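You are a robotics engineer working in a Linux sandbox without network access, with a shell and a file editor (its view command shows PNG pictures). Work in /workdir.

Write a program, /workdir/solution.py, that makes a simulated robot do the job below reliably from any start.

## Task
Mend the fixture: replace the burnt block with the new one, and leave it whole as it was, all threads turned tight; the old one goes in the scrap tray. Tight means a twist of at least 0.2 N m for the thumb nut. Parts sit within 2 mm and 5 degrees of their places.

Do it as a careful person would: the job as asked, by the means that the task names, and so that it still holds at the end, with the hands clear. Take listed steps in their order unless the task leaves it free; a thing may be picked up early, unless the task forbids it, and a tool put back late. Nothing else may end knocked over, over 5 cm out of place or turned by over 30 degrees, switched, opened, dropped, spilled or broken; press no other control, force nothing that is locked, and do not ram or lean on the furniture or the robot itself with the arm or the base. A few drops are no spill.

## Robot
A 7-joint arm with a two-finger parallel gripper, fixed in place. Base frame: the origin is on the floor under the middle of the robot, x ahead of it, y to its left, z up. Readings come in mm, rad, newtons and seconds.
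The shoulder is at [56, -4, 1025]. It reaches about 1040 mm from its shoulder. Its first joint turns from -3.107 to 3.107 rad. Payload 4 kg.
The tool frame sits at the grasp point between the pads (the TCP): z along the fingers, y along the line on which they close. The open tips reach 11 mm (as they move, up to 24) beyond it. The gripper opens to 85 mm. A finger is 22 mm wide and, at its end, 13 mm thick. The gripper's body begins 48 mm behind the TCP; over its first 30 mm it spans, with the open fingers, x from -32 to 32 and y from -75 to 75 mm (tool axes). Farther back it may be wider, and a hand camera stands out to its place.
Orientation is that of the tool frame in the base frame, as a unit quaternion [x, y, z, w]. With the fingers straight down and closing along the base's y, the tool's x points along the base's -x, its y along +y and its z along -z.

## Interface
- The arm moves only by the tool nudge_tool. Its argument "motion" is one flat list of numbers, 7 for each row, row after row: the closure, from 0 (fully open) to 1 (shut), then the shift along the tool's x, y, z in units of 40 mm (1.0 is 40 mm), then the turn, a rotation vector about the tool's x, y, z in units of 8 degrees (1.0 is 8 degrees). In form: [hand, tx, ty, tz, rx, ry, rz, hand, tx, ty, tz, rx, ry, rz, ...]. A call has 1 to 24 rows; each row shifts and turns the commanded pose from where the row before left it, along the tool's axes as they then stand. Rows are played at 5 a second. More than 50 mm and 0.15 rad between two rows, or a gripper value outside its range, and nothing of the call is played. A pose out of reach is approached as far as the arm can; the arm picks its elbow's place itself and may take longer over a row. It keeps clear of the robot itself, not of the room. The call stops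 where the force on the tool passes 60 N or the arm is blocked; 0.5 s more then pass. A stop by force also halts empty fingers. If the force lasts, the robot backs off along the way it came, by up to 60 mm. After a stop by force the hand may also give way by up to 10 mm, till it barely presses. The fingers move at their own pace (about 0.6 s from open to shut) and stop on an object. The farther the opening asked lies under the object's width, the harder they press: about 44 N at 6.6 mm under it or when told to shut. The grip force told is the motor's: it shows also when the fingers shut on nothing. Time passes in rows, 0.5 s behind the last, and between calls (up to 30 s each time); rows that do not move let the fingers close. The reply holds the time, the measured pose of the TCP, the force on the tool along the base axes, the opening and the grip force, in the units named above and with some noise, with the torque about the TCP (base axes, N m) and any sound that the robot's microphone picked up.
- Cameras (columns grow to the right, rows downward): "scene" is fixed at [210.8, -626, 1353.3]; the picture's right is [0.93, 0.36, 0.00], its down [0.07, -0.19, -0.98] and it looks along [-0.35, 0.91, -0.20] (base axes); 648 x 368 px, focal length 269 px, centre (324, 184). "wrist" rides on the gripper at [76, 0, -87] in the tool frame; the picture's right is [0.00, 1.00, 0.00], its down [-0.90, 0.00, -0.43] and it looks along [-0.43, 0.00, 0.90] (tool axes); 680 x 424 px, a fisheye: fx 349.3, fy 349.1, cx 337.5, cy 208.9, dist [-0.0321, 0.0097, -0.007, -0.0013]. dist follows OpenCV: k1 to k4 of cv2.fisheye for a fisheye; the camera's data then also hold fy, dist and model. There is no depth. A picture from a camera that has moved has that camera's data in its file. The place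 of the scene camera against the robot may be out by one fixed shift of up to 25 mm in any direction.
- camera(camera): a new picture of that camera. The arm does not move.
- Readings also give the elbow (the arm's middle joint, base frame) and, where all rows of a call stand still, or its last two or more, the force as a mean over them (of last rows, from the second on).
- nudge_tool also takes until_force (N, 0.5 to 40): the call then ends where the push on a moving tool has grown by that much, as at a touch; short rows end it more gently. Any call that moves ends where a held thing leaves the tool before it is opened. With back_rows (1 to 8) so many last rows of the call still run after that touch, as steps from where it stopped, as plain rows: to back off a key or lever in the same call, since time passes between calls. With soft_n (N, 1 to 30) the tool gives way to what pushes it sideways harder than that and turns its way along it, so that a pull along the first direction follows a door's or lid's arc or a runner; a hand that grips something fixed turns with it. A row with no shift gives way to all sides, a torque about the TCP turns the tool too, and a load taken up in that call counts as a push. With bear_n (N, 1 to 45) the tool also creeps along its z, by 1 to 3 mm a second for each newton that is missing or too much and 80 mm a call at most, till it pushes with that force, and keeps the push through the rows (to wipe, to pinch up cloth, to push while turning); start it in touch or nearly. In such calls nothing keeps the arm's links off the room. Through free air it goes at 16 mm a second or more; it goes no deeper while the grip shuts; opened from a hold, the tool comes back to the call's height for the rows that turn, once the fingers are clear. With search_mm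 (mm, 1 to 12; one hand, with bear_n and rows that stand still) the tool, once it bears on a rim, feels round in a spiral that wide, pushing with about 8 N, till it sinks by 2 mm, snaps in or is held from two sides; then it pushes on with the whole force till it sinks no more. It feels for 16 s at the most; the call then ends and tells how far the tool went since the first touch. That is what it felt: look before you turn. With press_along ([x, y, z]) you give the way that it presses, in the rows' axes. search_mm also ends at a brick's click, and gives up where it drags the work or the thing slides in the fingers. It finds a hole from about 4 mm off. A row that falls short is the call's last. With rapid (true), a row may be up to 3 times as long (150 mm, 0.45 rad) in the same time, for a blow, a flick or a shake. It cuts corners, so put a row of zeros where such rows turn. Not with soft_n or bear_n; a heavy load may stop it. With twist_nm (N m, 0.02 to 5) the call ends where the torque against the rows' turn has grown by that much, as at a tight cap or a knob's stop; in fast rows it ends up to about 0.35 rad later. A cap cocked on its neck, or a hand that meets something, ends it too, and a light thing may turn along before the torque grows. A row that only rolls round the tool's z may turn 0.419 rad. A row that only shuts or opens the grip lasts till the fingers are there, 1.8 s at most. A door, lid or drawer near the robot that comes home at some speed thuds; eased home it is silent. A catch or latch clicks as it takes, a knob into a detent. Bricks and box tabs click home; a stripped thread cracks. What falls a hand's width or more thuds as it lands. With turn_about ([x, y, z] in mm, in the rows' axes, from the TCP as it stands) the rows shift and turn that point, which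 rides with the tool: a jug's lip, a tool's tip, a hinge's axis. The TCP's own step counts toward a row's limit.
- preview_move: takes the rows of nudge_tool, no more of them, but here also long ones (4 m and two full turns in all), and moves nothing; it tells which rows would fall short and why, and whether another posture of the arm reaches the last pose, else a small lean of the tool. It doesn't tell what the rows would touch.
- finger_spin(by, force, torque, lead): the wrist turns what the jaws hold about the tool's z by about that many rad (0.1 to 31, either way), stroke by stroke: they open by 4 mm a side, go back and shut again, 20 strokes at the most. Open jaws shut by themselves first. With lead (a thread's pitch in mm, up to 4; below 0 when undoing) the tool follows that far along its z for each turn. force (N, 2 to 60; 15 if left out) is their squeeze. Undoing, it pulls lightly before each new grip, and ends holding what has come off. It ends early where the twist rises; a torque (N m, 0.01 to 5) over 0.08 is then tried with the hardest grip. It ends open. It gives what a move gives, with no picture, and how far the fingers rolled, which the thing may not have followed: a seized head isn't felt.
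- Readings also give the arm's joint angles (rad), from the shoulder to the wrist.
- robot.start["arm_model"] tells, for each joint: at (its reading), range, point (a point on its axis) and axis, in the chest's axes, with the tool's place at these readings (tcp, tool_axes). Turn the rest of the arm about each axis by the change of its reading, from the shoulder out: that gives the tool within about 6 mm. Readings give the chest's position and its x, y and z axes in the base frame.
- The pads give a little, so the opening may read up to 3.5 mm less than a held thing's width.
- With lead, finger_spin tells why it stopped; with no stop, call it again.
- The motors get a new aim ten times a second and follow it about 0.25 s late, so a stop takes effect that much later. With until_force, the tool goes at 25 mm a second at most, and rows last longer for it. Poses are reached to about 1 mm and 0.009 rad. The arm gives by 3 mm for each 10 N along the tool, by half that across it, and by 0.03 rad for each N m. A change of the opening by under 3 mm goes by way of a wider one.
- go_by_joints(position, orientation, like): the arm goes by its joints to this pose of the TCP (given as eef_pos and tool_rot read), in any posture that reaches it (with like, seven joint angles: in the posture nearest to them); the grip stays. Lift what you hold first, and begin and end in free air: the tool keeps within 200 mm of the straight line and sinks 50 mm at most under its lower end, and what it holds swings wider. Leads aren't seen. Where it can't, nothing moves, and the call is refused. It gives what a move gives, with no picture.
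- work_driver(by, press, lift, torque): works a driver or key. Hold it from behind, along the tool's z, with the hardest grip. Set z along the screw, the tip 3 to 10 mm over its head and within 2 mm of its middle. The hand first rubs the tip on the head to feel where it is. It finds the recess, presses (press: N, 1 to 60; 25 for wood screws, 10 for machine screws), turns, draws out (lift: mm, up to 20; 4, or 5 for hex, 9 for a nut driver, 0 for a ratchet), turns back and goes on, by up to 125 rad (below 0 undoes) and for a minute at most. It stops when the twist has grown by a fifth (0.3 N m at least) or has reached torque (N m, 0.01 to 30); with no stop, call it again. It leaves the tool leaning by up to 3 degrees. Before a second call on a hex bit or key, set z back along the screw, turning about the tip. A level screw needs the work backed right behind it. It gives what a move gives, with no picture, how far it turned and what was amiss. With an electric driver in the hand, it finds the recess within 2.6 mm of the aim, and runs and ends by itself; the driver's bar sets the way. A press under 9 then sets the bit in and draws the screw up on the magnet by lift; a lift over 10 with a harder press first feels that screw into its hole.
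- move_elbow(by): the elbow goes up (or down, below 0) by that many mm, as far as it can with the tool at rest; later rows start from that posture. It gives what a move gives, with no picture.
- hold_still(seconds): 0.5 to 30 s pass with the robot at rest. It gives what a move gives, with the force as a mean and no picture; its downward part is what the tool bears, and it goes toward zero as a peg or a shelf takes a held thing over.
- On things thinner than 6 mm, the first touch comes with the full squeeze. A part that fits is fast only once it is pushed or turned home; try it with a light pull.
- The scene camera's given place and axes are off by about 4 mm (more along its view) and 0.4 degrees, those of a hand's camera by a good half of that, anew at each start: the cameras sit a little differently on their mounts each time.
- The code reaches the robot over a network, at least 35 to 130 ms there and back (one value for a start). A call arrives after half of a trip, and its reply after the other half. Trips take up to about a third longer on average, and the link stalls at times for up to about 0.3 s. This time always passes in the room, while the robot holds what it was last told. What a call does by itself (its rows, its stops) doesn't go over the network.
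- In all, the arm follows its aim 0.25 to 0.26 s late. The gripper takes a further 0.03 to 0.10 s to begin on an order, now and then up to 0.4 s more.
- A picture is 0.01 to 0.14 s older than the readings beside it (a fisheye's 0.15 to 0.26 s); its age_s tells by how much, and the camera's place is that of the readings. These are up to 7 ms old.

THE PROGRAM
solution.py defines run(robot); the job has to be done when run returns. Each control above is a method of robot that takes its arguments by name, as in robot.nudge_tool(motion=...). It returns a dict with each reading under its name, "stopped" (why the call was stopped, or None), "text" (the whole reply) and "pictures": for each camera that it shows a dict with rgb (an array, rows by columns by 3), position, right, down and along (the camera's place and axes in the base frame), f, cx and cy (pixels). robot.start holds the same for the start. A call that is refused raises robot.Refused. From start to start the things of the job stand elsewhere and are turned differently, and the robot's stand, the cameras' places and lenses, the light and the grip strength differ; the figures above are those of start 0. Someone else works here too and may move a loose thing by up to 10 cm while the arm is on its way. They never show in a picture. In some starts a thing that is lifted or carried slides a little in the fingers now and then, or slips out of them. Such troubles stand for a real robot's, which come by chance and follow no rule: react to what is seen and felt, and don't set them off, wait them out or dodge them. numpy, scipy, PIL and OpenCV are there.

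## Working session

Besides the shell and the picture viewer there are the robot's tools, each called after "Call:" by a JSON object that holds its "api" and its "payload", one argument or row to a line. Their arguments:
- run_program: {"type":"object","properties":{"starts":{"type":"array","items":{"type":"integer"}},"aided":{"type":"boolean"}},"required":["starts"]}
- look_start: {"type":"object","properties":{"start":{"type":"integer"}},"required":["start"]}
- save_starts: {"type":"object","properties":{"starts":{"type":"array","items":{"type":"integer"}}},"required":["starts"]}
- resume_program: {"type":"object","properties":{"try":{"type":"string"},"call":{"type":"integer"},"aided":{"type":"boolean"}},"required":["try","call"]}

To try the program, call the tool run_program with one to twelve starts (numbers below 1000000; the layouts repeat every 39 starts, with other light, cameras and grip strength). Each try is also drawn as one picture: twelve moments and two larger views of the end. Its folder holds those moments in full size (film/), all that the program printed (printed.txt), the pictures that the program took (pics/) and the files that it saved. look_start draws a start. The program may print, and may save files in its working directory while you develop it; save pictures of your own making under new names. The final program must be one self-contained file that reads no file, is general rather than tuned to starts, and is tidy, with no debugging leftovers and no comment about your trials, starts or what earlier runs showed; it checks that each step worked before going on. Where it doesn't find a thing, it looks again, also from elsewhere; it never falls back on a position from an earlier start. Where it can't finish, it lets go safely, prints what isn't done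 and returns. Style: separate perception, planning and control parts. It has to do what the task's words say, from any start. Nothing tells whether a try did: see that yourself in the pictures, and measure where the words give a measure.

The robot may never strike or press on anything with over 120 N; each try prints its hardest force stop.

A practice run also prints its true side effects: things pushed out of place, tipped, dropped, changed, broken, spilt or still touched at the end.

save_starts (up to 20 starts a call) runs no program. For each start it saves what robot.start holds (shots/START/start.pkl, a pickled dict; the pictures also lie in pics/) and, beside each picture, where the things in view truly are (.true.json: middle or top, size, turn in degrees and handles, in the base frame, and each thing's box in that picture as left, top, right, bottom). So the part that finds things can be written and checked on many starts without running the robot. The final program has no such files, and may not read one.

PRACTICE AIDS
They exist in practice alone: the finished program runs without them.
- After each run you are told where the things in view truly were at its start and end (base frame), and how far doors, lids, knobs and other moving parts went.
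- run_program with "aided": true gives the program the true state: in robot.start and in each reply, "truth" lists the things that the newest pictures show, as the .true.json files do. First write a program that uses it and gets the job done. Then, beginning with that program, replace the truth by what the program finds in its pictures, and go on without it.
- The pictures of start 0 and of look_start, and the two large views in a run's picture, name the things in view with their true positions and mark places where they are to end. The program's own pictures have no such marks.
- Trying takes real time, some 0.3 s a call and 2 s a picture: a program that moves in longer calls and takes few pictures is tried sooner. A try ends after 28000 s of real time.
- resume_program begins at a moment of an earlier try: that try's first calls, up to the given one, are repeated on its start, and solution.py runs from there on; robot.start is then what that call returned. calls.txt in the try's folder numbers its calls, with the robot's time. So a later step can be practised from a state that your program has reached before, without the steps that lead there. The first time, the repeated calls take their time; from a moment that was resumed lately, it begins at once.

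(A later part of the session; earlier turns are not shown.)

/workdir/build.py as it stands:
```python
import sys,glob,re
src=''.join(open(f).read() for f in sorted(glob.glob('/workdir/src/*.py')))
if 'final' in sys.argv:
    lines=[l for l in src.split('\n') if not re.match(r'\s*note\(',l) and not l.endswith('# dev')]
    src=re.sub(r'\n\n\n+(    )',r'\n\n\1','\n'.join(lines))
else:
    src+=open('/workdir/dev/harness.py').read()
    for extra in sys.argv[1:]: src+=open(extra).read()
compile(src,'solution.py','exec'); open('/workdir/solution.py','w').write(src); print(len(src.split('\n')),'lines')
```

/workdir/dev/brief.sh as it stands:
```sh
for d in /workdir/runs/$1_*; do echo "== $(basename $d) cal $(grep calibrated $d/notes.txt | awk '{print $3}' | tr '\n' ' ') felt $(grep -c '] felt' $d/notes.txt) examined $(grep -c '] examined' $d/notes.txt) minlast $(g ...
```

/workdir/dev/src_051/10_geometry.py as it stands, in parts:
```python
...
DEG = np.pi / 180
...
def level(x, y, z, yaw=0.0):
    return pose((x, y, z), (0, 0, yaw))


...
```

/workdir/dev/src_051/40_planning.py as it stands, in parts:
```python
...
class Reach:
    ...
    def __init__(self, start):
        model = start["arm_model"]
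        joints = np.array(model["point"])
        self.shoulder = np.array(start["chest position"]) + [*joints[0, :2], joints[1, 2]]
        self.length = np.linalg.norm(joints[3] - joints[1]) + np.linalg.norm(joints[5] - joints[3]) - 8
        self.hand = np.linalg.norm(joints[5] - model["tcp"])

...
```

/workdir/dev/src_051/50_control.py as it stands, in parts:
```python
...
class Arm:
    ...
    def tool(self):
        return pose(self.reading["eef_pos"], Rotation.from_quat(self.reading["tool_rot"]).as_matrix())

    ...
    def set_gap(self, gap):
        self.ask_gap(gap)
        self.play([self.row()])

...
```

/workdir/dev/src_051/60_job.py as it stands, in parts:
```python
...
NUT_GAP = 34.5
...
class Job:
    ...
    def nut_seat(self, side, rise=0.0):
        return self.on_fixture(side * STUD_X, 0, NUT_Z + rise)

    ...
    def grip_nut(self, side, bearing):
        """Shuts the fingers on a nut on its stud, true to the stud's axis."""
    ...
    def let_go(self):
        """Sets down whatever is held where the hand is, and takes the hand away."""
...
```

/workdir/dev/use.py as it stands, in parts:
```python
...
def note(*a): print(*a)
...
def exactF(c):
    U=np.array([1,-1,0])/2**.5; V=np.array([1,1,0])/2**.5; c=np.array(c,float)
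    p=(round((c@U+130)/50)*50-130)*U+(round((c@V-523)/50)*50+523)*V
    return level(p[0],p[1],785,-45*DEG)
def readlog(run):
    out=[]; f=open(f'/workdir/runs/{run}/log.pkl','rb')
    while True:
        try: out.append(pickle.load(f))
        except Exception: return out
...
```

Call:
{"api": "run_program", "payload": {
  "starts": [103184,889310,697864,175822,359768,863721,637971,814124,173977,693114,506490,245119],
  "aided": true
}}

```text
start 103184: the program ran to its end; ended at 769 s after 481 calls; force stops 0; side effects: none; picture: runs/053_start103184/film.png
truly, at the start (base frame, mm): new block middle [404.0, 386.0, 763.0], turned -160.0 degrees; clamp plate middle [243.0, 426.0, 795.0], turned -45.0 degrees; thumb nut middle [210.0, 459.0, 807.0], turned -45.0 degrees; thumb nut middle [275.0, 394.0, 807.0], turned -45.0 degrees; burnt block middle [243.0, 426.0, 798.0], turned -45.0 degrees; scrap tray top [509.0, 227.0, 754.0], turned -53.0 degrees
truly, at the end (base frame, mm): new block middle [243.0, 426.0, 798.0], turned 135.0 degrees; clamp plate middle [242.0, 427.0, 795.0], turned -45.0 degrees; thumb nut middle [210.0, 459.0, 807.0], turned 34.0 degrees; thumb nut middle [275.0, 394.0, 807.0], turned 175.0 degrees; burnt block middle [509.0, 225.0, 767.0], turned -83.0 degrees; scrap tray top [509.0, 227.0, 754.0], turned -53.0 degrees; scrap tray middle [509.0, 227.0, 765.0], turned -53.0 degrees
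The fixture is mended.

start 889310: the program ran to its end; ended at 811 s after 494 calls; force stops 0; side effects: none; picture: runs/053_start889310/film.png
truly, at the start (base frame, mm): new block middle [105.0, 768.0, 763.0], turned -94.0 degrees; clamp plate middle [136.0, 603.0, 795.0], turned -45.0 degrees; thumb nut middle [104.0, 636.0, 807.0], turned -45.0 degrees; thumb nut middle [169.0, 571.0, 807.0], turned -45.0 degrees; burnt block middle [136.0, 603.0, 798.0], turned -45.0 degrees; scrap tray top [342.0, 490.0, 754.0], turned -42.0 degrees; scrap tray middle [342.0, 490.0, 765.0], turned -42.0 degrees
truly, at the end (base frame, mm): new block middle [137.0, 603.0, 798.0], turned -45.0 degrees; clamp plate middle [137.0, 603.0, 795.0], turned -45.0 degrees; thumb nut middle [104.0, 636.0, 807.0], turned -166.0 degrees; thumb nut middle [169.0, 571.0, 807.0], turned 178.0 degrees; burnt block middle [340.0, 490.0, 767.0], turned -68.0 degrees; scrap tray top [342.0, 490.0, 754.0], turned -42.0 degrees; scrap tray middle [342.0, 490.0, 765.0], turned -42.0 degrees
The fixture is mended.

start 697864: the program ran to its end; ended at 784 s after 445 calls; force stops 0; side effects: none; picture: runs/053_start697864/film.png
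truly, at the start (base frame, mm): new block middle [274.0, 518.0, 763.0], turned 110.0 degrees; clamp plate middle [101.0, 568.0, 795.0], turned -45.0 degrees; thumb nut middle [69.0, 600.0, 807.0], turned -45.0 degrees; thumb nut middle [134.0, 535.0, 807.0], turned -45.0 degrees; burnt block middle [101.0, 568.0, 798.0], turned -45.0 degrees; scrap tray top [353.0, 364.0, 754.0], turned -36.0 degrees; scrap tray middle [353.0, 364.0, 765.0], turned -36.0 degrees
truly, at the end (base frame, mm): new block middle [101.0, 568.0, 798.0], turned 135.0 degrees; clamp plate middle [101.0, 568.0, 795.0], turned -45.0 degrees; thumb nut middle [69.0, 600.0, 807.0], turned -176.0 degrees; thumb nut middle [134.0, 535.0, 807.0], turned 178.0 degrees; burnt block middle [354.0, 364.0, 767.0], turned -79.0 degrees; scrap tray top [353.0, 364.0, 754.0], turned -36.0 degrees; scrap tray middle [353.0, 364.0, 765.0], turned -36.0 degrees; leaflet middle [-120.0, 923.0, 883.0], turned -33.0 degrees
The fixture is mended.

start 175822: the program ran to its end; ended at 794 s after 433 calls; force stops 0; side effects: none; picture: runs/053_start175822/film.png
truly, at the start (base frame, mm): new block middle [370.0, 539.0, 763.0], turned 18.0 degrees; clamp plate middle [243.0, 639.0, 795.0], turned -45.0 degrees; thumb nut middle [210.0, 671.0, 807.0], turned -45.0 degrees; thumb nut middle [275.0, 606.0, 807.0], turned -45.0 degrees; burnt block middle [243.0, 639.0, 798.0], turned -45.0 degrees; scrap tray top [535.0, 481.0, 754.0], turned -35.0 degrees
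truly, at the end (base frame, mm): new block middle [242.0, 638.0, 798.0], turned -45.0 degrees; clamp plate middle [243.0, 638.0, 795.0], turned -45.0 degrees; thumb nut middle [210.0, 671.0, 807.0], turned -170.0 degrees; thumb nut middle [275.0, 606.0, 807.0], turned 170.0 degrees; burnt block middle [535.0, 482.0, 767.0], turned -74.0 degrees; scrap tray top [535.0, 481.0, 754.0], turned -35.0 degrees; scrap tray middle [535.0, 481.0, 765.0], turned -35.0 degrees; leaflet middle [61.0, 958.0, 883.0], turned -37.0 degrees
The fixture is mended.

start 359768: the program ran to its end; ended at 825 s after 496 calls; force stops 0; side effects: none; picture: runs/053_start359768/film.png
truly, at the start (base frame, mm): new block middle [105.0, 768.0, 763.0], turned -94.0 degrees; clamp plate middle [136.0, 603.0, 795.0], turned -45.0 degrees; thumb nut middle [104.0, 636.0, 807.0], turned -45.0 degrees; thumb nut middle [169.0, 571.0, 807.0], turned -45.0 degrees; burnt block middle [136.0, 603.0, 798.0], turned -45.0 degrees; scrap tray top [342.0, 490.0, 754.0], turned -42.0 degrees; scrap tray middle [342.0, 490.0, 765.0], turned -42.0 degrees
truly, at the end (base frame, mm): new block middle [137.0, 603.0, 798.0], turned -45.0 degrees; clamp plate middle [136.0, 602.0, 795.0], turned -45.0 degrees; thumb nut middle [104.0, 636.0, 807.0], turned 178.0 degrees; thumb nut middle [169.0, 571.0, 807.0], turned 176.0 degrees; burnt block middle [341.0, 489.0, 767.0], turned -68.0 degrees; scrap tray top [342.0, 490.0, 754.0], turned -42.0 degrees; scrap tray middle [342.0, 490.0, 765.0], turned -42.0 degrees
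The fixture is mended.

start 863721: the program ran to its end; ended at 823 s after 502 calls; force stops 0; side effects: none; picture: runs/053_start863721/film.png
truly, at the start (base frame, mm): new block middle [296.0, 445.0, 763.0], turned 22.0 degrees; clamp plate middle [207.0, 532.0, 795.0], turned -45.0 degrees; thumb nut middle [175.0, 565.0, 807.0], turned -45.0 degrees; thumb nut middle [240.0, 500.0, 807.0], turned -45.0 degrees; burnt block middle [207.0, 532.0, 798.0], turned -45.0 degrees; scrap tray top [464.0, 427.0, 754.0], turned -45.0 degrees; scrap tray middle [464.0, 427.0, 765.0], turned -45.0 degrees
truly, at the end (base frame, mm): new block middle [207.0, 533.0, 798.0], turned -45.0 degrees; clamp plate middle [207.0, 532.0, 795.0], turned -45.0 degrees; thumb nut middle [175.0, 565.0, 807.0], turned 46.0 degrees; thumb nut middle [240.0, 500.0, 807.0], turned 169.0 degrees; burnt block middle [464.0, 426.0, 767.0], turned -73.0 degrees; scrap tray top [464.0, 427.0, 754.0], turned -45.0 degrees; scrap tray middle [464.0, 427.0, 765.0], turned -45.0 degrees
The fixture is mended.

start 637971: the program ran to its end; ended at 830 s after 517 calls; force stops 0; side effects: none; picture: runs/053_start637971/film.png
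truly, at the start (base frame, mm): new block middle [382.0, 349.0, 763.0], turned -154.0 degrees; clamp plate middle [278.0, 462.0, 795.0], turned -45.0 degrees; thumb nut middle [245.0, 494.0, 807.0], turned -45.0 degrees; thumb nut middle [310.0, 429.0, 807.0], turned -45.0 degrees; burnt block middle [278.0, 462.0, 798.0], turned -45.0 degrees; scrap tray top [514.0, 322.0, 754.0], turned -34.0 degrees
truly, at the end (base frame, mm): new block middle [278.0, 462.0, 798.0], turned 135.0 degrees; clamp plate middle [278.0, 461.0, 795.0], turned -46.0 degrees; thumb nut middle [245.0, 494.0, 807.0], turned 34.0 degrees; thumb nut middle [310.0, 429.0, 807.0], turned 172.0 degrees; burnt block middle [512.0, 321.0, 767.0], turned -75.0 degrees; scrap tray top [514.0, 322.0, 754.0], turned -34.0 degrees; scrap tray middle [514.0, 322.0, 765.0], turned -34.0 degrees; leaflet middle [85.0, 775.0, 883.0], turned -32.0 degrees
The fixture is mended.

start 814124: the program ran to its end; ended at 832 s after 490 calls; force stops 0; side effects: none; picture: runs/053_start814124/film.png
truly, at the start (base frame, mm): new block middle [422.0, 548.0, 763.0], turned 140.0 degrees; clamp plate middle [207.0, 603.0, 795.0], turned -45.0 degrees; thumb nut middle [175.0, 636.0, 807.0], turned -45.0 degrees; thumb nut middle [240.0, 571.0, 807.0], turned -45.0 degrees; burnt block middle [207.0, 603.0, 798.0], turned -45.0 degrees; scrap tray top [507.0, 452.0, 754.0], turned -35.0 degrees; scrap tray middle [507.0, 452.0, 765.0], turned -35.0 degrees
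truly, at the end (base frame, mm): new block middle [207.0, 603.0, 798.0], turned 135.0 degrees; clamp plate middle [207.0, 603.0, 795.0], turned -45.0 degrees; thumb nut middle [175.0, 636.0, 807.0], turned -170.0 degrees; thumb nut middle [240.0, 571.0, 807.0], turned 171.0 degrees; burnt block middle [508.0, 452.0, 767.0], turned -76.0 degrees; scrap tray top [507.0, 452.0, 754.0], turned -35.0 degrees; scrap tray middle [507.0, 452.0, 765.0], turned -35.0 degrees; leaflet middle [-5.0, 940.0, 883.0], turned -32.0 degrees
The fixture is mended.

start 173977: the program ran to its end; ended at 755 s after 463 calls; force stops 0; side effects: none; picture: runs/053_start173977/film.png
truly, at the start (base frame, mm): new block middle [274.0, 518.0, 763.0], turned 110.0 degrees; clamp plate middle [101.0, 568.0, 795.0], turned -45.0 degrees; thumb nut middle [69.0, 600.0, 807.0], turned -45.0 degrees; thumb nut middle [134.0, 535.0, 807.0], turned -45.0 degrees; burnt block middle [101.0, 568.0, 798.0], turned -45.0 degrees; scrap tray top [353.0, 364.0, 754.0], turned -36.0 degrees; scrap tray middle [353.0, 364.0, 765.0], turned -36.0 degrees
truly, at the end (base frame, mm): new block middle [101.0, 567.0, 798.0], turned 135.0 degrees; clamp plate middle [101.0, 567.0, 795.0], turned -45.0 degrees; thumb nut middle [69.0, 600.0, 807.0], turned -176.0 degrees; thumb nut middle [134.0, 535.0, 807.0], turned -179.0 degrees; burnt block middle [354.0, 365.0, 767.0], turned -79.0 degrees; scrap tray top [353.0, 364.0, 754.0], turned -36.0 degrees; scrap tray middle [353.0, 364.0, 765.0], turned -36.0 degrees; leaflet middle [-120.0, 923.0, 883.0], turned -33.0 degrees
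The fixture is mended.

start 693114: the program ran to its end; ended at 756 s after 459 calls; force stops 0; side effects: none; picture: runs/053_start693114/film.png
truly, at the start (base frame, mm): new block middle [214.0, 492.0, 763.0], turned 145.0 degrees; clamp plate middle [136.0, 603.0, 795.0], turned -45.0 degrees; thumb nut middle [104.0, 636.0, 807.0], turned -45.0 degrees; thumb nut middle [169.0, 571.0, 807.0], turned -45.0 degrees; burnt block middle [136.0, 603.0, 798.0], turned -45.0 degrees; scrap tray top [373.0, 469.0, 754.0], turned -56.0 degrees; scrap tray middle [373.0, 469.0, 765.0], turned -56.0 degrees
truly, at the end (base frame, mm): new block middle [136.0, 603.0, 798.0], turned 135.0 degrees; clamp plate middle [136.0, 602.0, 795.0], turned -45.0 degrees; thumb nut middle [104.0, 636.0, 807.0], turned -171.0 degrees; thumb nut middle [169.0, 571.0, 807.0], turned 179.0 degrees; burnt block middle [374.0, 469.0, 767.0], turned -71.0 degrees; scrap tray top [373.0, 469.0, 754.0], turned -56.0 degrees; scrap tray middle [373.0, 469.0, 765.0], turned -56.0 degrees
The fixture is mended.

start 506490: the program ran to its end; ended at 787 s after 459 calls; force stops 0; side effects: none; picture: runs/053_start506490/film.png
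truly, at the start (base frame, mm): new block middle [248.0, 480.0, 763.0], turned 94.0 degrees; clamp plate middle [136.0, 603.0, 795.0], turned -45.0 degrees; thumb nut middle [104.0, 636.0, 807.0], turned -45.0 degrees; thumb nut middle [169.0, 571.0, 807.0], turned -45.0 degrees; burnt block middle [136.0, 603.0, 798.0], turned -45.0 degrees; scrap tray top [354.0, 545.0, 754.0], turned -48.0 degrees; scrap tray middle [354.0, 545.0, 765.0], turned -48.0 degrees
truly, at the end (base frame, mm): new block middle [136.0, 603.0, 798.0], turned 135.0 degrees; clamp plate middle [136.0, 603.0, 795.0], turned -45.0 degrees; thumb nut middle [104.0, 636.0, 807.0], turned -179.0 degrees; thumb nut middle [169.0, 571.0, 807.0], turned 176.0 degrees; burnt block middle [353.0, 546.0, 767.0], turned -66.0 degrees; scrap tray top [354.0, 545.0, 754.0], turned -48.0 degrees; scrap tray middle [354.0, 545.0, 765.0], turned -48.0 degrees
The fixture is mended.

start 245119: the program ran to its end; ended at 810 s after 467 calls; force stops 0; side effects: none; picture: runs/053_start245119/film.png
truly, at the start (base frame, mm): new block middle [383.0, 442.0, 763.0], turned -27.0 degrees; clamp plate middle [278.0, 532.0, 795.0], turned -45.0 degrees; thumb nut middle [245.0, 565.0, 807.0], turned -45.0 degrees; thumb nut middle [310.0, 500.0, 807.0], turned -45.0 degrees; burnt block middle [278.0, 532.0, 798.0], turned -45.0 degrees; scrap tray top [531.0, 333.0, 754.0], turned -29.0 degrees; scrap tray middle [531.0, 333.0, 765.0], turned -29.0 degrees
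truly, at the end (base frame, mm): new block middle [278.0, 532.0, 798.0], turned -45.0 degrees; clamp plate middle [278.0, 532.0, 795.0], turned -45.0 degrees; thumb nut middle [245.0, 565.0, 807.0], turned 30.0 degrees; thumb nut middle [310.0, 500.0, 807.0], turned 172.0 degrees; burnt block middle [531.0, 333.0, 767.0], turned -77.0 degrees; scrap tray top [531.0, 333.0, 754.0], turned -29.0 degrees; scrap tray middle [531.0, 333.0, 765.0], turned -29.0 degrees
The fixture is mended.
```

```bash
cd /workdir && bash dev/brief.sh 053
```

```text
== 053_start103184 cal 0.99  felt 1 examined 0 minlast 0.84 minfinal 0.89
== 053_start173977 cal 0.99  felt 0 examined 0 minlast 0.87 minfinal 0.88
== 053_start175822 cal 0.98  felt 1 examined 0 minlast 0.82 minfinal 0.82
== 053_start245119 cal 0.98  felt 2 examined 0 minlast 0.84 minfinal 0.91
== 053_start359768 cal 0.98  felt 0 examined 0 minlast 0.87 minfinal 0.91
[297] MISHAP the part left the fingers t: 461.5 | eef_pos: [175.3, 694.7, 846.7] | tool_rot: [0.842, 0.54, 0.0, 0.001] |
== 053_start506490 cal 0.99  felt 1 examined 0 minlast 0.76 minfinal 0.87
== 053_start637971 cal 0.98  felt 2 examined 0 minlast 0.78 minfinal 0.84
== 053_start693114 cal 0.99  felt 1 examined 0 minlast 0.82 minfinal 0.85
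== 053_start697864 cal 0.99  felt 1 examined 0 minlast 0.89 minfinal 0.88
== 053_start814124 cal 0.99  felt 0 examined 0 minlast 0.85 minfinal 0.87
== 053_start863721 cal 0.99  felt 1 examined 0 minlast 0.83 minfinal 0.88
== 053_start889310 cal 0.99  felt 3 examined 0 minlast 0.84 minfinal 0.88
```

```bash
cd /workdir && ls runs | cut -c1-3 | sort -u | tail -4 && pgrep -af 'eval_cases|rules.py' ; diff -r src dev/src_051 && echo "src unchanged since run 051"; grep -c "note(" solution.py; python3 build.py final && md5sum solution.py && echo "long lines: $(awk 'length>120' solution.py | wc -l)"; grep -nE 'note\(|# dev|pickle|open\(|truth|describe' solution.py; python3 -m pyflakes solution.py 2>&1 | head; diff dev/solution_final_050.py solution.py
```

```text
050
051
052
053
src unchanged since run 051
27
1729 lines
cb6c311ae7069da180fdf1d792d494b2  solution.py
long lines: 0
python3.13: No module named pyflakes
269c269
< EDGE_CONTRAST = 7.0
---
> EDGE_CONTRAST, EDGE_CONTRAST_RANGE = 0.07, (3.3, 7.0)
285c285,288
<     """One picture of the fisheye hand camera, with the places of the camera and the tool."""
---
>     """One picture of the fisheye hand camera, with the places of the camera and the tool.
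> 
>     faintest: for each pixel the least contrast that counts as an edge; it is lower in the shade.
>     """
290a294
>         self.faintest = np.clip(EDGE_CONTRAST * cv2.GaussianBlur(self.rgb.max(2), (0, 0), 2.0), *EDGE_CONTRAST_RANGE)
381,382c385,387
<     weights = np.clip(contrast / EDGE_CONTRAST - 1, 0, 1)
<     return shape.points[seen], pixels + offsets[:, None] * normals, normals, weights
---
>     found = pixels + offsets[:, None] * normals
>     faintest = np.maximum(sample(view.faintest, found[None])[0], EDGE_CONTRAST_RANGE[0])
>     return shape.points[seen], found, normals, np.clip(contrast / faintest - 1, 0, 1)
548c553
<     strength = (across ** 2 + down ** 2).sum(2, keepdims=True) + (2 * EDGE_CONTRAST) ** 2
---
>     strength = (across ** 2 + down ** 2).sum(2, keepdims=True) + (2 * view.faintest[..., None]) ** 2
1220c1225
<         self.new_block.rest = self.new_block.place
---
>         self.old_block.rest, self.new_block.rest = shifted(self.tray.place, TRAY_FLOOR * UP), self.new_block.place
1719c1724
<         except (Unfinished, robot.Refused) as trouble:
---
>         except Exception as trouble:  # Whatever went wrong, the hand must not be left holding a part.
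```

```bash
cd /workdir && grep -B2 -A10 "MISHAP" runs/053_start359768/notes.txt | cut -c1-170; cat dev/contact.py dev/track_pics.py | cut -c1-200
```

```text
[289] last look left thumb nut 0.87 0.35
[295] pick left thumb nut (-37.5,93.0,26.8 yaw 110.6 tilt 179.9 ends 0) 25.80 39.90
[297] MISHAP the part left the fingers t: 461.5 | eef_pos: [175.3, 694.7, 846.7] | tool_rot: [0.842, 0.54, 0.0, 0.001] | wrist_force: [-0.6, 0.5, -0.2] | moment: [-0.02, 
[302] grip left thumb nut [-0.89  1.06 27.78] [-0.09  1.06  1.26] [ 0.1  -0.38  0.  ]
[304] hover (-46.3,0.2,28.4 yaw -90.2 tilt 0.3 ends -0) [0.5, -0.3, -0.3]
[307] grip left thumb nut [-0.68  0.64 26.9 ] [ 0.2  -0.42 -0.88] [-0.02 -0.73 -0.  ]
[307] lowered (-46.1,0.1,19.7 yaw -90.2 tilt 0.5 ends 0) [1.9, 0.9, -0.2]
[311] spot left thumb nut as expected 0.89 (-46.1,0.5,20.3 yaw -90.2 tilt 0.0 ends 0)
[316] turn -270 False (-46.6,0.1,46.1 yaw -4.2 tilt 179.7 ends -0) [-2.1, 3.9, 0.6] [0.13, 0.07, 0.01] 44.90
[321] turn -270 False (-47.0,0.2,45.4 yaw -4.5 tilt 179.6 ends -0) [0.3, 4.8, 1.0] [0.15, 0.05, 0.04] 45.10
[327] turn -270 False (-47.2,0.2,44.7 yaw -4.4 tilt 179.5 ends -1) [-3.6, 2.6, -1.0] [0.12, -0.05, -0.01] 44.50
[334] turn -270 False (-46.8,-0.0,44.9 yaw -4.7 tilt 179.5 ends -0) [-1.8, 0.9, 1.2] [0.22, 0.05, -0.01] 45.10
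[337] turn -270 False (-46.5,0.2,43.9 yaw -3.9 tilt 179.7 ends -0) [-2.3, 2.1, 0.4] [0.22, -0.04, -0.07] 44.50
import sys,glob,cv2,numpy as np
def make(run,out,first=9,cols=7,w=270):
    fs=sorted(glob.glob(f'/workdir/runs/{run}/pics/*_wrist.png'))[first:]
    ims=[]
    for f in fs:
        im=cv2.imread(f)[:,60:620]; im=cv2.resize(im,(w,int(w*424/560)),interpolation=cv2.INTER_AREA)
        cv2.putText(im,f.split('/')[-1][:3],(4,18),0,0.6,(0,0,0),4); cv2.putText(im,f.split('/')[-1][:3],(4,18),0,0.6,(255,255,255),1); ims.append(im)
    h=ims[0].shape[0]; o=np.zeros(((len(ims)+cols-1)//cols*h,cols*w,3),np.uint8)
    for i,im in enumerate(ims): o[i//cols*h:i//cols*h+h,i%cols*w:i%cols*w+w]=im
    cv2.imwrite(out,o)
for r in sys.argv[1:]: make(r,f'/tmp/{r}.png')
# for each picture: tool place in the fixture's frame (from the camera's data)
import sys,glob,json,numpy as np
for d in sorted(glob.glob('/workdir/runs/04[68]_*')):
    P=[]
    for f in sorted(glob.glob(d+'/pics/*_wrist.json')):
        j=json.load(open(f)); r,dn,a=(np.array(j[k]) for k in('right','down','along'))
        x=-0.90*dn-0.43*a; z=-0.43*dn+0.90*a
        P.append((f.split('/')[-1][:3],np.array(j['position'])-76*x+87*z))
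    print(d.split('/')[-1],len(P),' '.join(f"{p[2]-785:.0f}" for n,p in P[9:]))
```

```bash
cd /workdir && python3 - <<'EOF'
exec(open('/workdir/dev/use.py').read())
for run,i in (('053_start359768',297),('052_start965439',122),('052_start405906',240),('051_start16',202)):
    L=readlog(run); print(run)
    for k in range(i-2,i+4):
        n,a,r=L[k]
        if 'finger_gap' in r: print('  ',k,n,'gap',r['finger_gap'],'grip',r['grip_force'],'|',(r.get('stopped') or '')[:90])
EOF
grep -A6 MISHAP runs/051_start16/notes.txt | cut -c1-140
```

```text
053_start359768
   295 nudge_tool gap 25.8 grip 39.9 | 
   296 nudge_tool gap 25.8 grip 40.5 | 
   297 nudge_tool gap 25.8 grip 0.0 | 
   298 hold_still gap 25.8 grip 40.2 | 
   299 nudge_tool gap 25.8 grip 40.0 | 
   300 nudge_tool gap 25.8 grip 39.3 | 
052_start965439
   120 nudge_tool gap 26.9 grip 37.0 | 
   121 nudge_tool gap 26.9 grip 37.1 | 
   122 nudge_tool gap 26.9 grip 0.3 | 
   123 hold_still gap 26.9 grip 36.6 | 
   124 nudge_tool gap 26.9 grip 36.9 | 
   125 nudge_tool gap 26.9 grip 36.5 | 
052_start405906
   238 nudge_tool gap 36.0 grip 38.0 | 
   239 nudge_tool gap 36.0 grip 37.8 | 
   240 nudge_tool gap 36.0 grip 0.3 | 
   241 hold_still gap 24.9 grip 0.0 | 
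   242 nudge_tool gap 33.9 grip 0.0 | 
   243 nudge_tool gap 33.9 grip 0.0 | 
051_start16
   200 nudge_tool gap 18.3 grip 39.2 | 
   201 nudge_tool gap 18.3 grip 38.8 | 
   202 nudge_tool gap 18.3 grip 0.6 | 
   203 hold_still gap 18.3 grip 38.8 | 
   204 nudge_tool gap 18.3 grip 38.7 | 
   205 nudge_tool gap 18.3 grip 38.6 | 
[202] MISHAP the part left the fingers t: 351.9 | eef_pos: [374.5, 498.2, 851.1] | tool_rot: [-0.109, 0.994, 0.002, -0.004] | wrist_force: [
[208] grip new block [-0.06  0.88 30.96] [-0.06  0.88 -0.13] [ 0.04 -0.41  0.29]
[214] hover (0.1,0.1,7.9 yaw 0.1 tilt 0.3 ends -0) [-0.3, -0.2, -0.2]
[217] grip new block [ 0.12  0.71 31.67] [ 0.18 -0.17  0.72] [-0.02 -0.16 -0.02]
[217] lowered (0.4,-0.1,-0.4 yaw 0.2 tilt 0.1 ends 0) [0.3, 0.5, 0.8]
[221] spot new block as expected 0.81 (0.1,-0.1,-0.0 yaw 0.1 tilt 0.0 ends 0)
[221] STEP put the clamp plate back 371.70
```

```bash
cd /workdir && cp solution.py dev/solution_final_054.py && md5sum solution.py && for s in 735288 100842 884422 50794 453075 844166 106883 244312 647791 186902 981568 126430 771755 861876 167271 691111 794359 682345 502315 875860 916606 786386 936818 336942; do ls -d runs/*_start$s shots/$s 2>/dev/null; done; echo "no earlier use found above this line = all untried"
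```

```text
cb6c311ae7069da180fdf1d792d494b2  solution.py
no earlier use found above this line = all untried
```

Call:
{"api": "run_program", "payload": {
  "starts": [735288,100842,884422,50794,453075,844166,106883,244312,647791,186902,981568,126430]
}}

```text
start 735288: the program ran to its end; ended at 734 s after 435 calls; force stops 0; side effects: none; picture: runs/054_start735288/film.png
truly, at the start (base frame, mm): new block middle [356.0, 401.0, 763.0], turned -137.0 degrees; clamp plate middle [207.0, 532.0, 795.0], turned -45.0 degrees; thumb nut middle [175.0, 565.0, 807.0], turned -45.0 degrees; thumb nut middle [240.0, 500.0, 807.0], turned -45.0 degrees; burnt block middle [207.0, 532.0, 798.0], turned -45.0 degrees; scrap tray top [481.0, 338.0, 754.0], turned -57.0 degrees
truly, at the end (base frame, mm): new block middle [207.0, 533.0, 798.0], turned -44.0 degrees; clamp plate middle [207.0, 532.0, 795.0], turned -45.0 degrees; thumb nut middle [175.0, 565.0, 807.0], turned 48.0 degrees; thumb nut middle [240.0, 500.0, 807.0], turned 171.0 degrees; burnt block middle [481.0, 339.0, 767.0], turned -81.0 degrees; scrap tray top [481.0, 338.0, 754.0], turned -57.0 degrees; scrap tray middle [481.0, 338.0, 765.0], turned -57.0 degrees
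The fixture is mended.

start 100842: the program ran to its end; ended at 803 s after 473 calls; force stops 0; side effects: none; picture: runs/054_start100842/film.png
truly, at the start (base frame, mm): new block middle [296.0, 445.0, 763.0], turned 22.0 degrees; clamp plate middle [207.0, 532.0, 795.0], turned -45.0 degrees; thumb nut middle [175.0, 565.0, 807.0], turned -45.0 degrees; thumb nut middle [240.0, 500.0, 807.0], turned -45.0 degrees; burnt block middle [207.0, 532.0, 798.0], turned -45.0 degrees; scrap tray top [464.0, 427.0, 754.0], turned -45.0 degrees
truly, at the end (base frame, mm): new block middle [207.0, 533.0, 798.0], turned -45.0 degrees; clamp plate middle [207.0, 533.0, 795.0], turned -45.0 degrees; thumb nut middle [175.0, 565.0, 807.0], turned -163.0 degrees; thumb nut middle [240.0, 500.0, 807.0], turned 163.0 degrees; burnt block middle [463.0, 429.0, 767.0], turned -73.0 degrees; scrap tray top [464.0, 427.0, 754.0], turned -45.0 degrees; scrap tray middle [464.0, 427.0, 765.0], turned -45.0 degrees
The fixture is mended.

start 884422: the program ran to its end; ended at 852 s after 520 calls; force stops 0; side effects: none; picture: runs/054_start884422/film.png
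truly, at the start (base frame, mm): new block middle [368.0, 447.0, 763.0], turned 60.0 degrees; clamp plate middle [172.0, 497.0, 795.0], turned -45.0 degrees; thumb nut middle [139.0, 530.0, 807.0], turned -45.0 degrees; thumb nut middle [204.0, 465.0, 807.0], turned -45.0 degrees; burnt block middle [172.0, 497.0, 798.0], turned -45.0 degrees; scrap tray top [445.0, 321.0, 754.0], turned -73.0 degrees
truly, at the end (base frame, mm): new block middle [172.0, 497.0, 798.0], turned 135.0 degrees; clamp plate middle [171.0, 497.0, 795.0], turned -45.0 degrees; thumb nut middle [139.0, 530.0, 807.0], turned 38.0 degrees; thumb nut middle [204.0, 465.0, 807.0], turned 169.0 degrees; burnt block middle [445.0, 321.0, 767.0], turned -82.0 degrees; scrap tray top [445.0, 321.0, 754.0], turned -73.0 degrees; scrap tray middle [445.0, 321.0, 765.0], turned -73.0 degrees; leaflet middle [-26.0, 833.0, 883.0], turned -34.0 degrees
The fixture is mended.

start 50794: the program ran to its end; ended at 772 s after 469 calls; force stops 0; side effects: none; picture: runs/054_start50794/film.png
truly, at the start (base frame, mm): new block middle [373.0, 497.0, 763.0], turned 13.0 degrees; clamp plate middle [207.0, 532.0, 795.0], turned -45.0 degrees; thumb nut middle [175.0, 565.0, 807.0], turned -45.0 degrees; thumb nut middle [240.0, 500.0, 807.0], turned -45.0 degrees; burnt block middle [207.0, 532.0, 798.0], turned -45.0 degrees; scrap tray top [481.0, 400.0, 754.0], turned -42.0 degrees
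truly, at the end (base frame, mm): new block middle [207.0, 532.0, 798.0], turned -45.0 degrees; clamp plate middle [207.0, 533.0, 795.0], turned -45.0 degrees; thumb nut middle [175.0, 565.0, 807.0], turned 45.0 degrees; thumb nut middle [240.0, 500.0, 807.0], turned 170.0 degrees; burnt block middle [481.0, 400.0, 767.0], turned -76.0 degrees; scrap tray top [481.0, 400.0, 754.0], turned -42.0 degrees; scrap tray middle [481.0, 400.0, 765.0], turned -42.0 degrees
The fixture is mended.

start 453075: the program ran to its end; ended at 817 s after 480 calls; force stops 0; side effects: none; picture: runs/054_start453075/film.png
truly, at the start (base frame, mm): new block middle [124.0, 476.0, 763.0], turned -60.0 degrees; clamp plate middle [101.0, 568.0, 795.0], turned -45.0 degrees; thumb nut middle [69.0, 600.0, 807.0], turned -45.0 degrees; thumb nut middle [134.0, 535.0, 807.0], turned -45.0 degrees; burnt block middle [101.0, 568.0, 798.0], turned -45.0 degrees; scrap tray top [301.0, 443.0, 754.0], turned -132.0 degrees; scrap tray middle [301.0, 443.0, 765.0], turned -132.0 degrees
truly, at the end (base frame, mm): new block middle [101.0, 568.0, 798.0], turned -45.0 degrees; clamp plate middle [101.0, 567.0, 795.0], turned -45.0 degrees; thumb nut middle [69.0, 600.0, 807.0], turned -176.0 degrees; thumb nut middle [134.0, 535.0, 807.0], turned -167.0 degrees; burnt block middle [298.0, 442.0, 767.0], turned -69.0 degrees; scrap tray top [301.0, 443.0, 754.0], turned -132.0 degrees; scrap tray middle [301.0, 443.0, 765.0], turned -132.0 degrees
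The fixture is mended.

start 844166: the program ran to its end; ended at 838 s after 469 calls; force stops 0; side effects: none; picture: runs/054_start844166/film.png
truly, at the start (base frame, mm): new block middle [413.0, 580.0, 763.0], turned -36.0 degrees; clamp plate middle [243.0, 639.0, 795.0], turned -45.0 degrees; thumb nut middle [210.0, 671.0, 807.0], turned -45.0 degrees; thumb nut middle [275.0, 606.0, 807.0], turned -45.0 degrees; burnt block middle [243.0, 639.0, 798.0], turned -45.0 degrees; scrap tray top [486.0, 464.0, 754.0], turned -42.0 degrees
truly, at the end (base frame, mm): new block middle [242.0, 638.0, 798.0], turned -45.0 degrees; clamp plate middle [242.0, 639.0, 795.0], turned -45.0 degrees; thumb nut middle [210.0, 671.0, 807.0], turned -175.0 degrees; thumb nut middle [275.0, 606.0, 807.0], turned 170.0 degrees; burnt block middle [487.0, 462.0, 767.0], turned -71.0 degrees; scrap tray top [486.0, 464.0, 754.0], turned -42.0 degrees; scrap tray middle [486.0, 464.0, 765.0], turned -42.0 degrees
The fixture is mended.

start 106883: the program ran to its end; ended at 729 s after 433 calls; force stops 0; side effects: none; picture: runs/054_start106883/film.png
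truly, at the start (base frame, mm): new block middle [399.0, 444.0, 763.0], turned -84.0 degrees; clamp plate middle [278.0, 532.0, 795.0], turned -45.0 degrees; thumb nut middle [245.0, 565.0, 807.0], turned -45.0 degrees; thumb nut middle [310.0, 500.0, 807.0], turned -45.0 degrees; burnt block middle [278.0, 532.0, 798.0], turned -45.0 degrees; scrap tray top [538.0, 413.0, 754.0], turned -38.0 degrees; scrap tray middle [538.0, 413.0, 765.0], turned -38.0 degrees
truly, at the end (base frame, mm): new block middle [278.0, 533.0, 798.0], turned -45.0 degrees; clamp plate middle [277.0, 533.0, 795.0], turned -45.0 degrees; thumb nut middle [245.0, 565.0, 807.0], turned 30.0 degrees; thumb nut middle [310.0, 500.0, 807.0], turned 166.0 degrees; burnt block middle [536.0, 413.0, 767.0], turned -72.0 degrees; scrap tray top [538.0, 413.0, 754.0], turned -38.0 degrees; scrap tray middle [538.0, 413.0, 765.0], turned -38.0 degrees
The fixture is mended.

start 244312: the program ran to its end; ended at 772 s after 446 calls; force stops 0; side effects: none; picture: runs/054_start244312/film.png
truly, at the start (base frame, mm): new block middle [373.0, 497.0, 763.0], turned 13.0 degrees; clamp plate middle [207.0, 532.0, 795.0], turned -45.0 degrees; thumb nut middle [175.0, 565.0, 807.0], turned -45.0 degrees; thumb nut middle [240.0, 500.0, 807.0], turned -45.0 degrees; burnt block middle [207.0, 532.0, 798.0], turned -45.0 degrees; scrap tray top [481.0, 400.0, 754.0], turned -42.0 degrees
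truly, at the end (base frame, mm): new block middle [207.0, 532.0, 798.0], turned -45.0 degrees; clamp plate middle [207.0, 532.0, 795.0], turned -45.0 degrees; thumb nut middle [175.0, 565.0, 807.0], turned 48.0 degrees; thumb nut middle [240.0, 500.0, 807.0], turned 168.0 degrees; burnt block middle [478.0, 403.0, 767.0], turned -75.0 degrees; scrap tray top [481.0, 400.0, 754.0], turned -42.0 degrees; scrap tray middle [481.0, 400.0, 765.0], turned -42.0 degrees; leaflet middle [-19.0, 888.0, 883.0], turned -38.0 degrees
The fixture is mended.

start 647791: the program ran to its end; ended at 740 s after 441 calls; force stops 0; side effects: none; picture: runs/054_start647791/film.png
truly, at the start (base frame, mm): new block middle [384.0, 529.0, 763.0], turned -113.0 degrees; clamp plate middle [207.0, 532.0, 795.0], turned -45.0 degrees; thumb nut middle [175.0, 565.0, 807.0], turned -45.0 degrees; thumb nut middle [240.0, 500.0, 807.0], turned -45.0 degrees; burnt block middle [207.0, 532.0, 798.0], turned -45.0 degrees; scrap tray top [442.0, 359.0, 754.0], turned -71.0 degrees; scrap tray middle [442.0, 359.0, 765.0], turned -71.0 degrees
truly, at the end (base frame, mm): new block middle [207.0, 532.0, 798.0], turned -45.0 degrees; clamp plate middle [207.0, 532.0, 795.0], turned -45.0 degrees; thumb nut middle [175.0, 565.0, 807.0], turned 39.0 degrees; thumb nut middle [240.0, 500.0, 807.0], turned 170.0 degrees; burnt block middle [443.0, 361.0, 767.0], turned -76.0 degrees; scrap tray top [442.0, 359.0, 754.0], turned -71.0 degrees; scrap tray middle [442.0, 359.0, 765.0], turned -71.0 degrees; leaflet middle [8.0, 870.0, 883.0], turned -35.0 degrees
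The fixture is mended.

start 186902: the program ran to its end; ended at 782 s after 463 calls; force stops 0; side effects: none; picture: runs/054_start186902/film.png
truly, at the start (base frame, mm): new block middle [367.0, 337.0, 763.0], turned -48.0 degrees; clamp plate middle [278.0, 462.0, 795.0], turned -45.0 degrees; thumb nut middle [245.0, 494.0, 807.0], turned -45.0 degrees; thumb nut middle [310.0, 429.0, 807.0], turned -45.0 degrees; burnt block middle [278.0, 462.0, 798.0], turned -45.0 degrees; scrap tray top [503.0, 427.0, 754.0], turned -48.0 degrees
truly, at the end (base frame, mm): new block middle [278.0, 462.0, 798.0], turned -46.0 degrees; clamp plate middle [278.0, 462.0, 795.0], turned -45.0 degrees; thumb nut middle [245.0, 494.0, 807.0], turned 45.0 degrees; thumb nut middle [310.0, 429.0, 807.0], turned -173.0 degrees; burnt block middle [503.0, 428.0, 767.0], turned -65.0 degrees; scrap tray top [503.0, 427.0, 754.0], turned -48.0 degrees; scrap tray middle [503.0, 427.0, 765.0], turned -48.0 degrees; leaflet middle [60.0, 818.0, 883.0], turned -34.0 degrees
The fixture is mended.

start 981568: the program ran to its end; ended at 778 s after 475 calls; force stops 0; side effects: none; picture: runs/054_start981568/film.png
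truly, at the start (base frame, mm): new block middle [373.0, 497.0, 763.0], turned 13.0 degrees; clamp plate middle [207.0, 532.0, 795.0], turned -45.0 degrees; thumb nut middle [175.0, 565.0, 807.0], turned -45.0 degrees; thumb nut middle [240.0, 500.0, 807.0], turned -45.0 degrees; burnt block middle [207.0, 532.0, 798.0], turned -45.0 degrees; scrap tray top [481.0, 400.0, 754.0], turned -42.0 degrees
truly, at the end (base frame, mm): new block middle [207.0, 532.0, 798.0], turned -45.0 degrees; clamp plate middle [207.0, 532.0, 795.0], turned -45.0 degrees; thumb nut middle [175.0, 565.0, 807.0], turned 39.0 degrees; thumb nut middle [240.0, 500.0, 807.0], turned 77.0 degrees; burnt block middle [481.0, 400.0, 767.0], turned -76.0 degrees; scrap tray top [481.0, 400.0, 754.0], turned -42.0 degrees; scrap tray middle [481.0, 400.0, 765.0], turned -42.0 degrees
The fixture is mended.

start 126430: the program ran to its end; ended at 787 s after 451 calls; force stops 0; side effects: none; picture: runs/054_start126430/film.png
truly, at the start (base frame, mm): new block middle [315.0, 522.0, 763.0], turned -52.0 degrees; clamp plate middle [243.0, 639.0, 795.0], turned -45.0 degrees; thumb nut middle [210.0, 671.0, 807.0], turned -45.0 degrees; thumb nut middle [275.0, 606.0, 807.0], turned -45.0 degrees; burnt block middle [243.0, 639.0, 798.0], turned -45.0 degrees; scrap tray top [492.0, 552.0, 754.0], turned -47.0 degrees
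truly, at the end (base frame, mm): new block middle [242.0, 638.0, 798.0], turned -45.0 degrees; clamp plate middle [242.0, 638.0, 795.0], turned -45.0 degrees; thumb nut middle [210.0, 671.0, 807.0], turned -171.0 degrees; thumb nut middle [275.0, 606.0, 807.0], turned 168.0 degrees; burnt block middle [494.0, 553.0, 767.0], turned -67.0 degrees; scrap tray top [492.0, 552.0, 754.0], turned -47.0 degrees; scrap tray middle [492.0, 552.0, 765.0], turned -47.0 degrees
The fixture is mended.
```

```bash
cd /workdir && sed -i "s#04\[68\]_\*#'+sys.argv[1]+'_*#" dev/track_pics.py && python3 dev/track_pics.py 054 && python3 dev/contact.py 054_start981568 && cat dev/p_tight4.py; tail -5 runs/054_start981568/calls.txt
```

```text
054_start100842 51 91 45 28 61 44 28 59 62 44 43 27 59 60 56 101 15 -0 94 60 21 49 31 61 60 45 56 25 60 58 48 67 47 59 59 60 47 65 47 60 118 101 100
054_start106883 50 89 43 28 59 44 28 59 60 44 43 26 59 59 55 100 16 -1 94 59 21 49 31 59 60 44 55 24 59 61 48 65 47 59 60 47 66 47 59 119 99 101
054_start126430 50 92 44 28 59 46 29 59 60 44 43 27 59 58 56 105 15 1 94 61 21 49 31 58 61 44 55 24 58 59 47 65 47 59 60 46 66 47 60 118 101 101
054_start186902 51 97 45 28 59 44 28 60 60 43 42 26 59 61 55 100 17 2 94 60 20 48 31 59 59 44 56 32 24 59 59 47 66 47 60 58 47 63 46 58 117 102 101
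054_start244312 51 91 44 27 58 45 28 59 58 43 43 27 59 60 55 100 15 -0 94 58 20 48 31 58 59 45 56 32 23 58 60 47 64 46 60 59 46 65 47 60 120 102 97
054_start453075 53 91 42 27 56 43 28 59 58 44 41 26 58 60 55 102 18 -1 93 60 20 46 36 31 59 58 44 55 36 23 59 60 47 63 51 45 58 60 46 67 47 59 119 102 99
054_start50794 51 86 45 28 59 44 27 59 57 44 44 26 59 59 56 103 17 0 96 59 20 48 31 60 58 45 55 32 24 59 59 46 65 47 58 58 47 65 47 59 118 101 100
054_start647791 51 91 44 27 60 46 28 59 59 43 42 26 59 60 55 101 15 -0 95 60 20 48 31 60 59 44 55 32 24 60 59 47 65 47 59 59 47 64 46 60 118 98 102
054_start735288 51 92 44 27 59 43 28 59 60 44 43 27 60 59 56 101 17 0 94 61 21 48 36 32 59 60 44 56 24 59 59 47 65 47 60 59 47 65 47 60 119 100 100
054_start844166 51 86 43 29 59 43 28 59 62 43 42 26 59 61 55 104 17 -0 94 57 22 50 32 57 58 45 56 32 23 59 61 47 67 47 60 59 46 62 46 60 118 102 101
054_start884422 54 90 159 161 161 200 44 27 60 46 28 60 61 44 41 26 59 61 56 103 17 1 95 59 22 48 32 59 59 46 56 25 59 59 47 65 46 59 60 47 64 47 60 120 98 102
054_start981568 50 92 43 28 59 45 29 59 59 44 43 27 58 60 55 104 17 -0 94 58 21 50 31 60 59 45 54 23 59 59 47 64 47 58 59 47 65 47 58 119 101 98

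# whole job, then a set twist on each nut with its true angle before and after
_job_run = _run
def _run(robot):
    jobs = []
    init = Job.__init__
    def new_init(self, r):
        init(self, r); jobs.append(self)
    Job.__init__ = new_init
    _job_run(robot)
    job = jobs[0]; arm = job.arm
    def yaw():
        t = robot.camera(camera="wrist").get("truth"); t = t["things"] if isinstance(t, dict) else t
        return min([x for x in t if "nut" in x["name"]], key=lambda x: np.hypot(*(np.array(x["centre"][:2]) - arm.tool[:2, 3])))["yaw"]
    for side in (-1, 1):
        job.grip_nut(side, 0); ys = [yaw()]
        for tq in (0.22, 0.35):
            job.grip_nut(side, 0)
            arm.reading = robot.finger_spin(by=1.0, force=15, torque=tq, lead=1)
            note("spin", tq, arm.reading["text"].split("chest axes")[-1]); ys.append(yaw())
        arm.set_gap(NUT_GAP)
        note("YAWS", side, ys)
    job.let_go()
471 773.0 s camera
472 775.3 s nudge_tool
473 776.4 s hold_still
474 777.4 s hold_still
475 777.5 s camera
```

View /tmp/054_start981568.png

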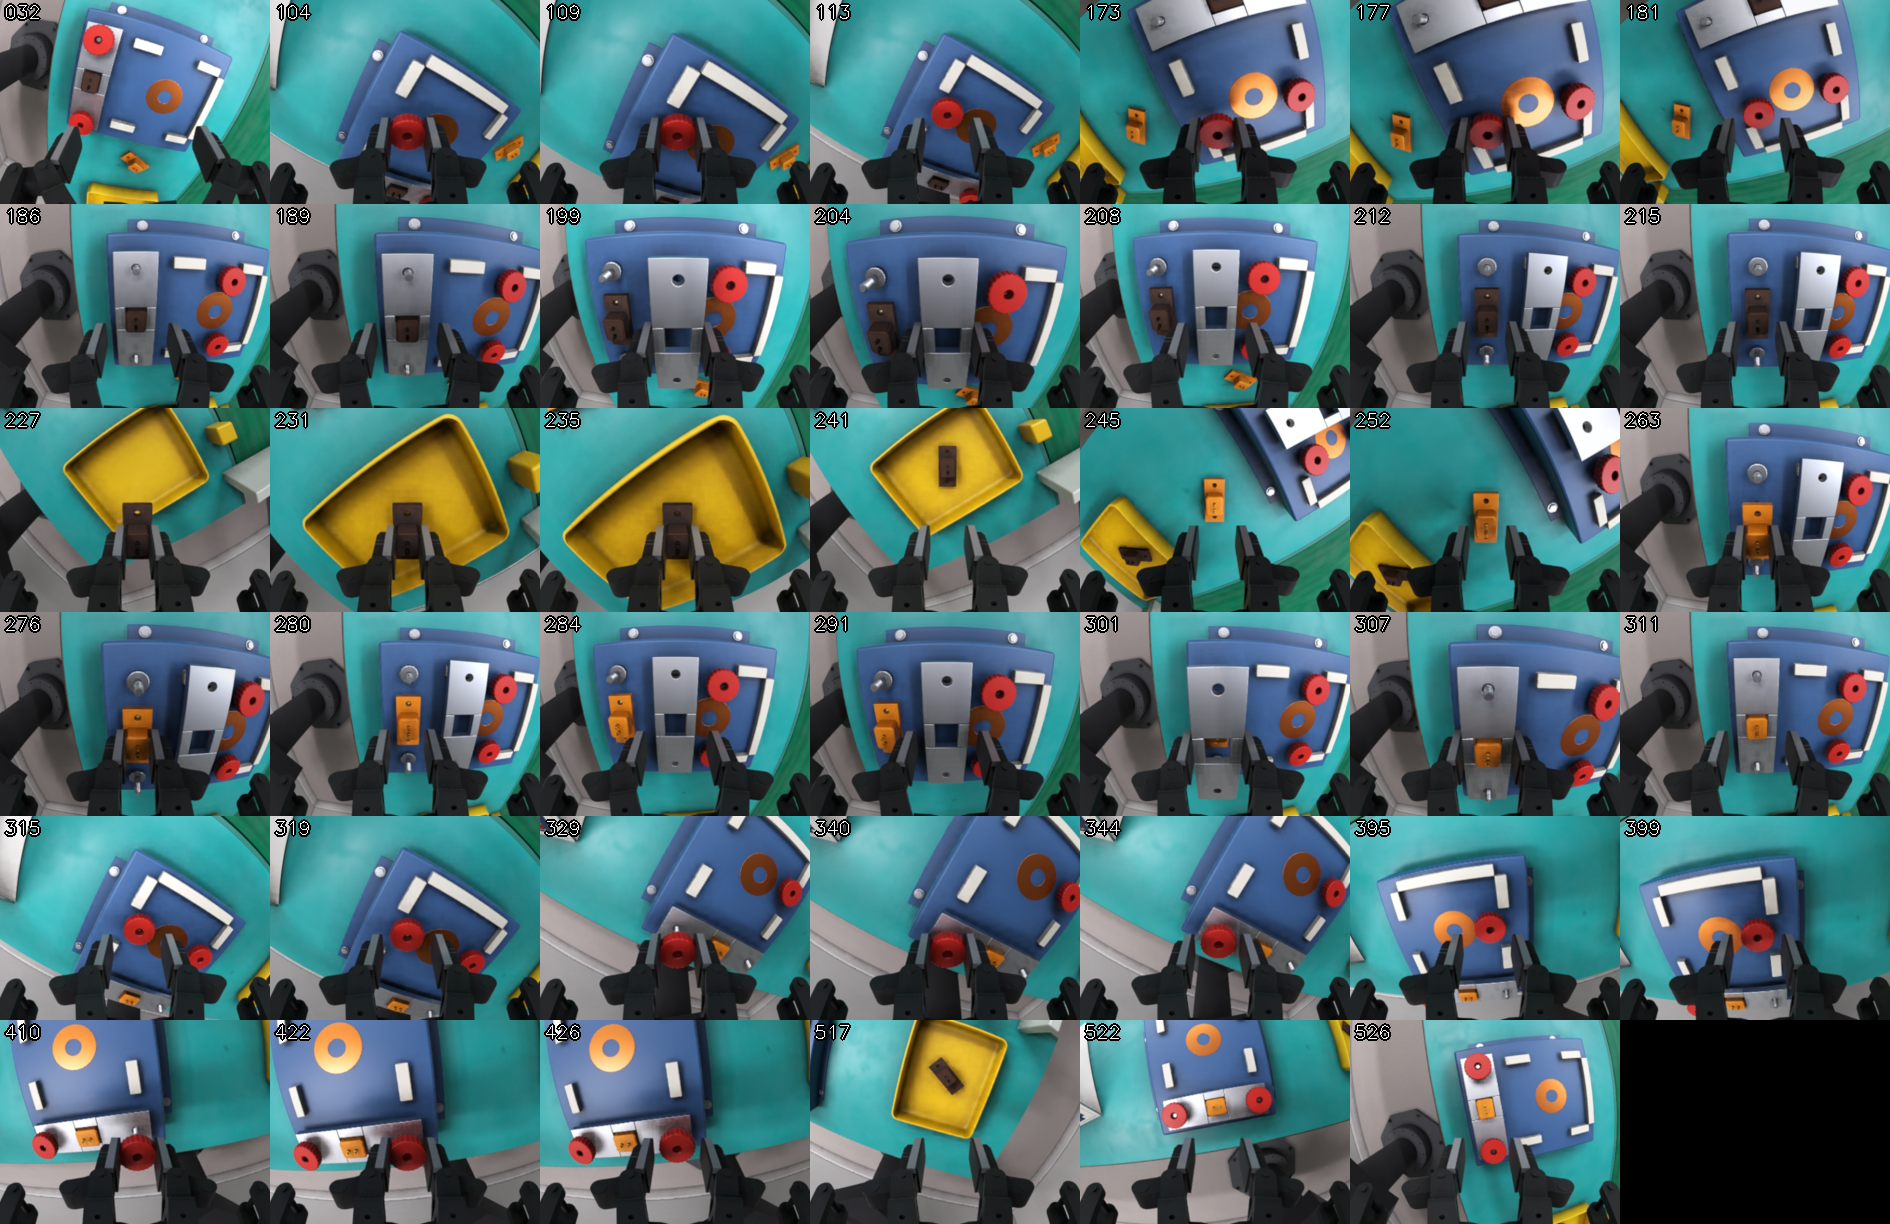

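```bash
cd /workdir && python3 - <<'EOF'
exec(open('/workdir/dev/use.py').read())
F=exactF((207,532,0)); print(F[:3,3])
model=readlog('052_start677134')[0][2]['arm_model']
open('/workdir/dev/p_twist_end.py','w').write(f'''
# from the end of a try: a set twist on each nut, with its true angle before and after
def _run(robot):
    start = dict(robot.hold_still(seconds=0.5))
    start["pictures"] = robot.camera(camera="wrist")["pictures"]
    start["arm_model"] = robot.start.get("arm_model") or {model!r}
    robot.start = start
    job = Job(robot); arm = job.arm
    job.fixture = level({F[0,3]:.2f}, {F[1,3]:.2f}, 785, -45 * DEG)
    for side, nut in job.nuts.items(): nut.place = job.nut_seat(side)
    def yaw():
        t = robot.camera(camera="wrist").get("truth"); t = t["things"] if isinstance(t, dict) else t
        n = min([x for x in t if "nut" in x["name"]], key=lambda x: np.hypot(*(np.array(x["centre"][:2]) - arm.tool[:2, 3])))
        return n["yaw"], n["centre"][2]
    for side in (1, -1):
        job.grip_nut(side, 0); ys = [yaw()]
        for tq in (0.22, 0.35):
            job.grip_nut(side, 0)
            arm.reading = robot.finger_spin(by=1.0, force=15, torque=tq, lead=1)
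            print("spin", tq, arm.reading["text"].split("chest axes")[-1][-200:].replace("\\n", " ")); ys.append(yaw())
        arm.set_gap(NUT_GAP)
        print("YAWS", side, ys)
    job.let_go()
''')
EOF
python3 build.py dev/p_twist_end.py
```

```text
[207.18 532.45 785.  ]
1815 lines
```

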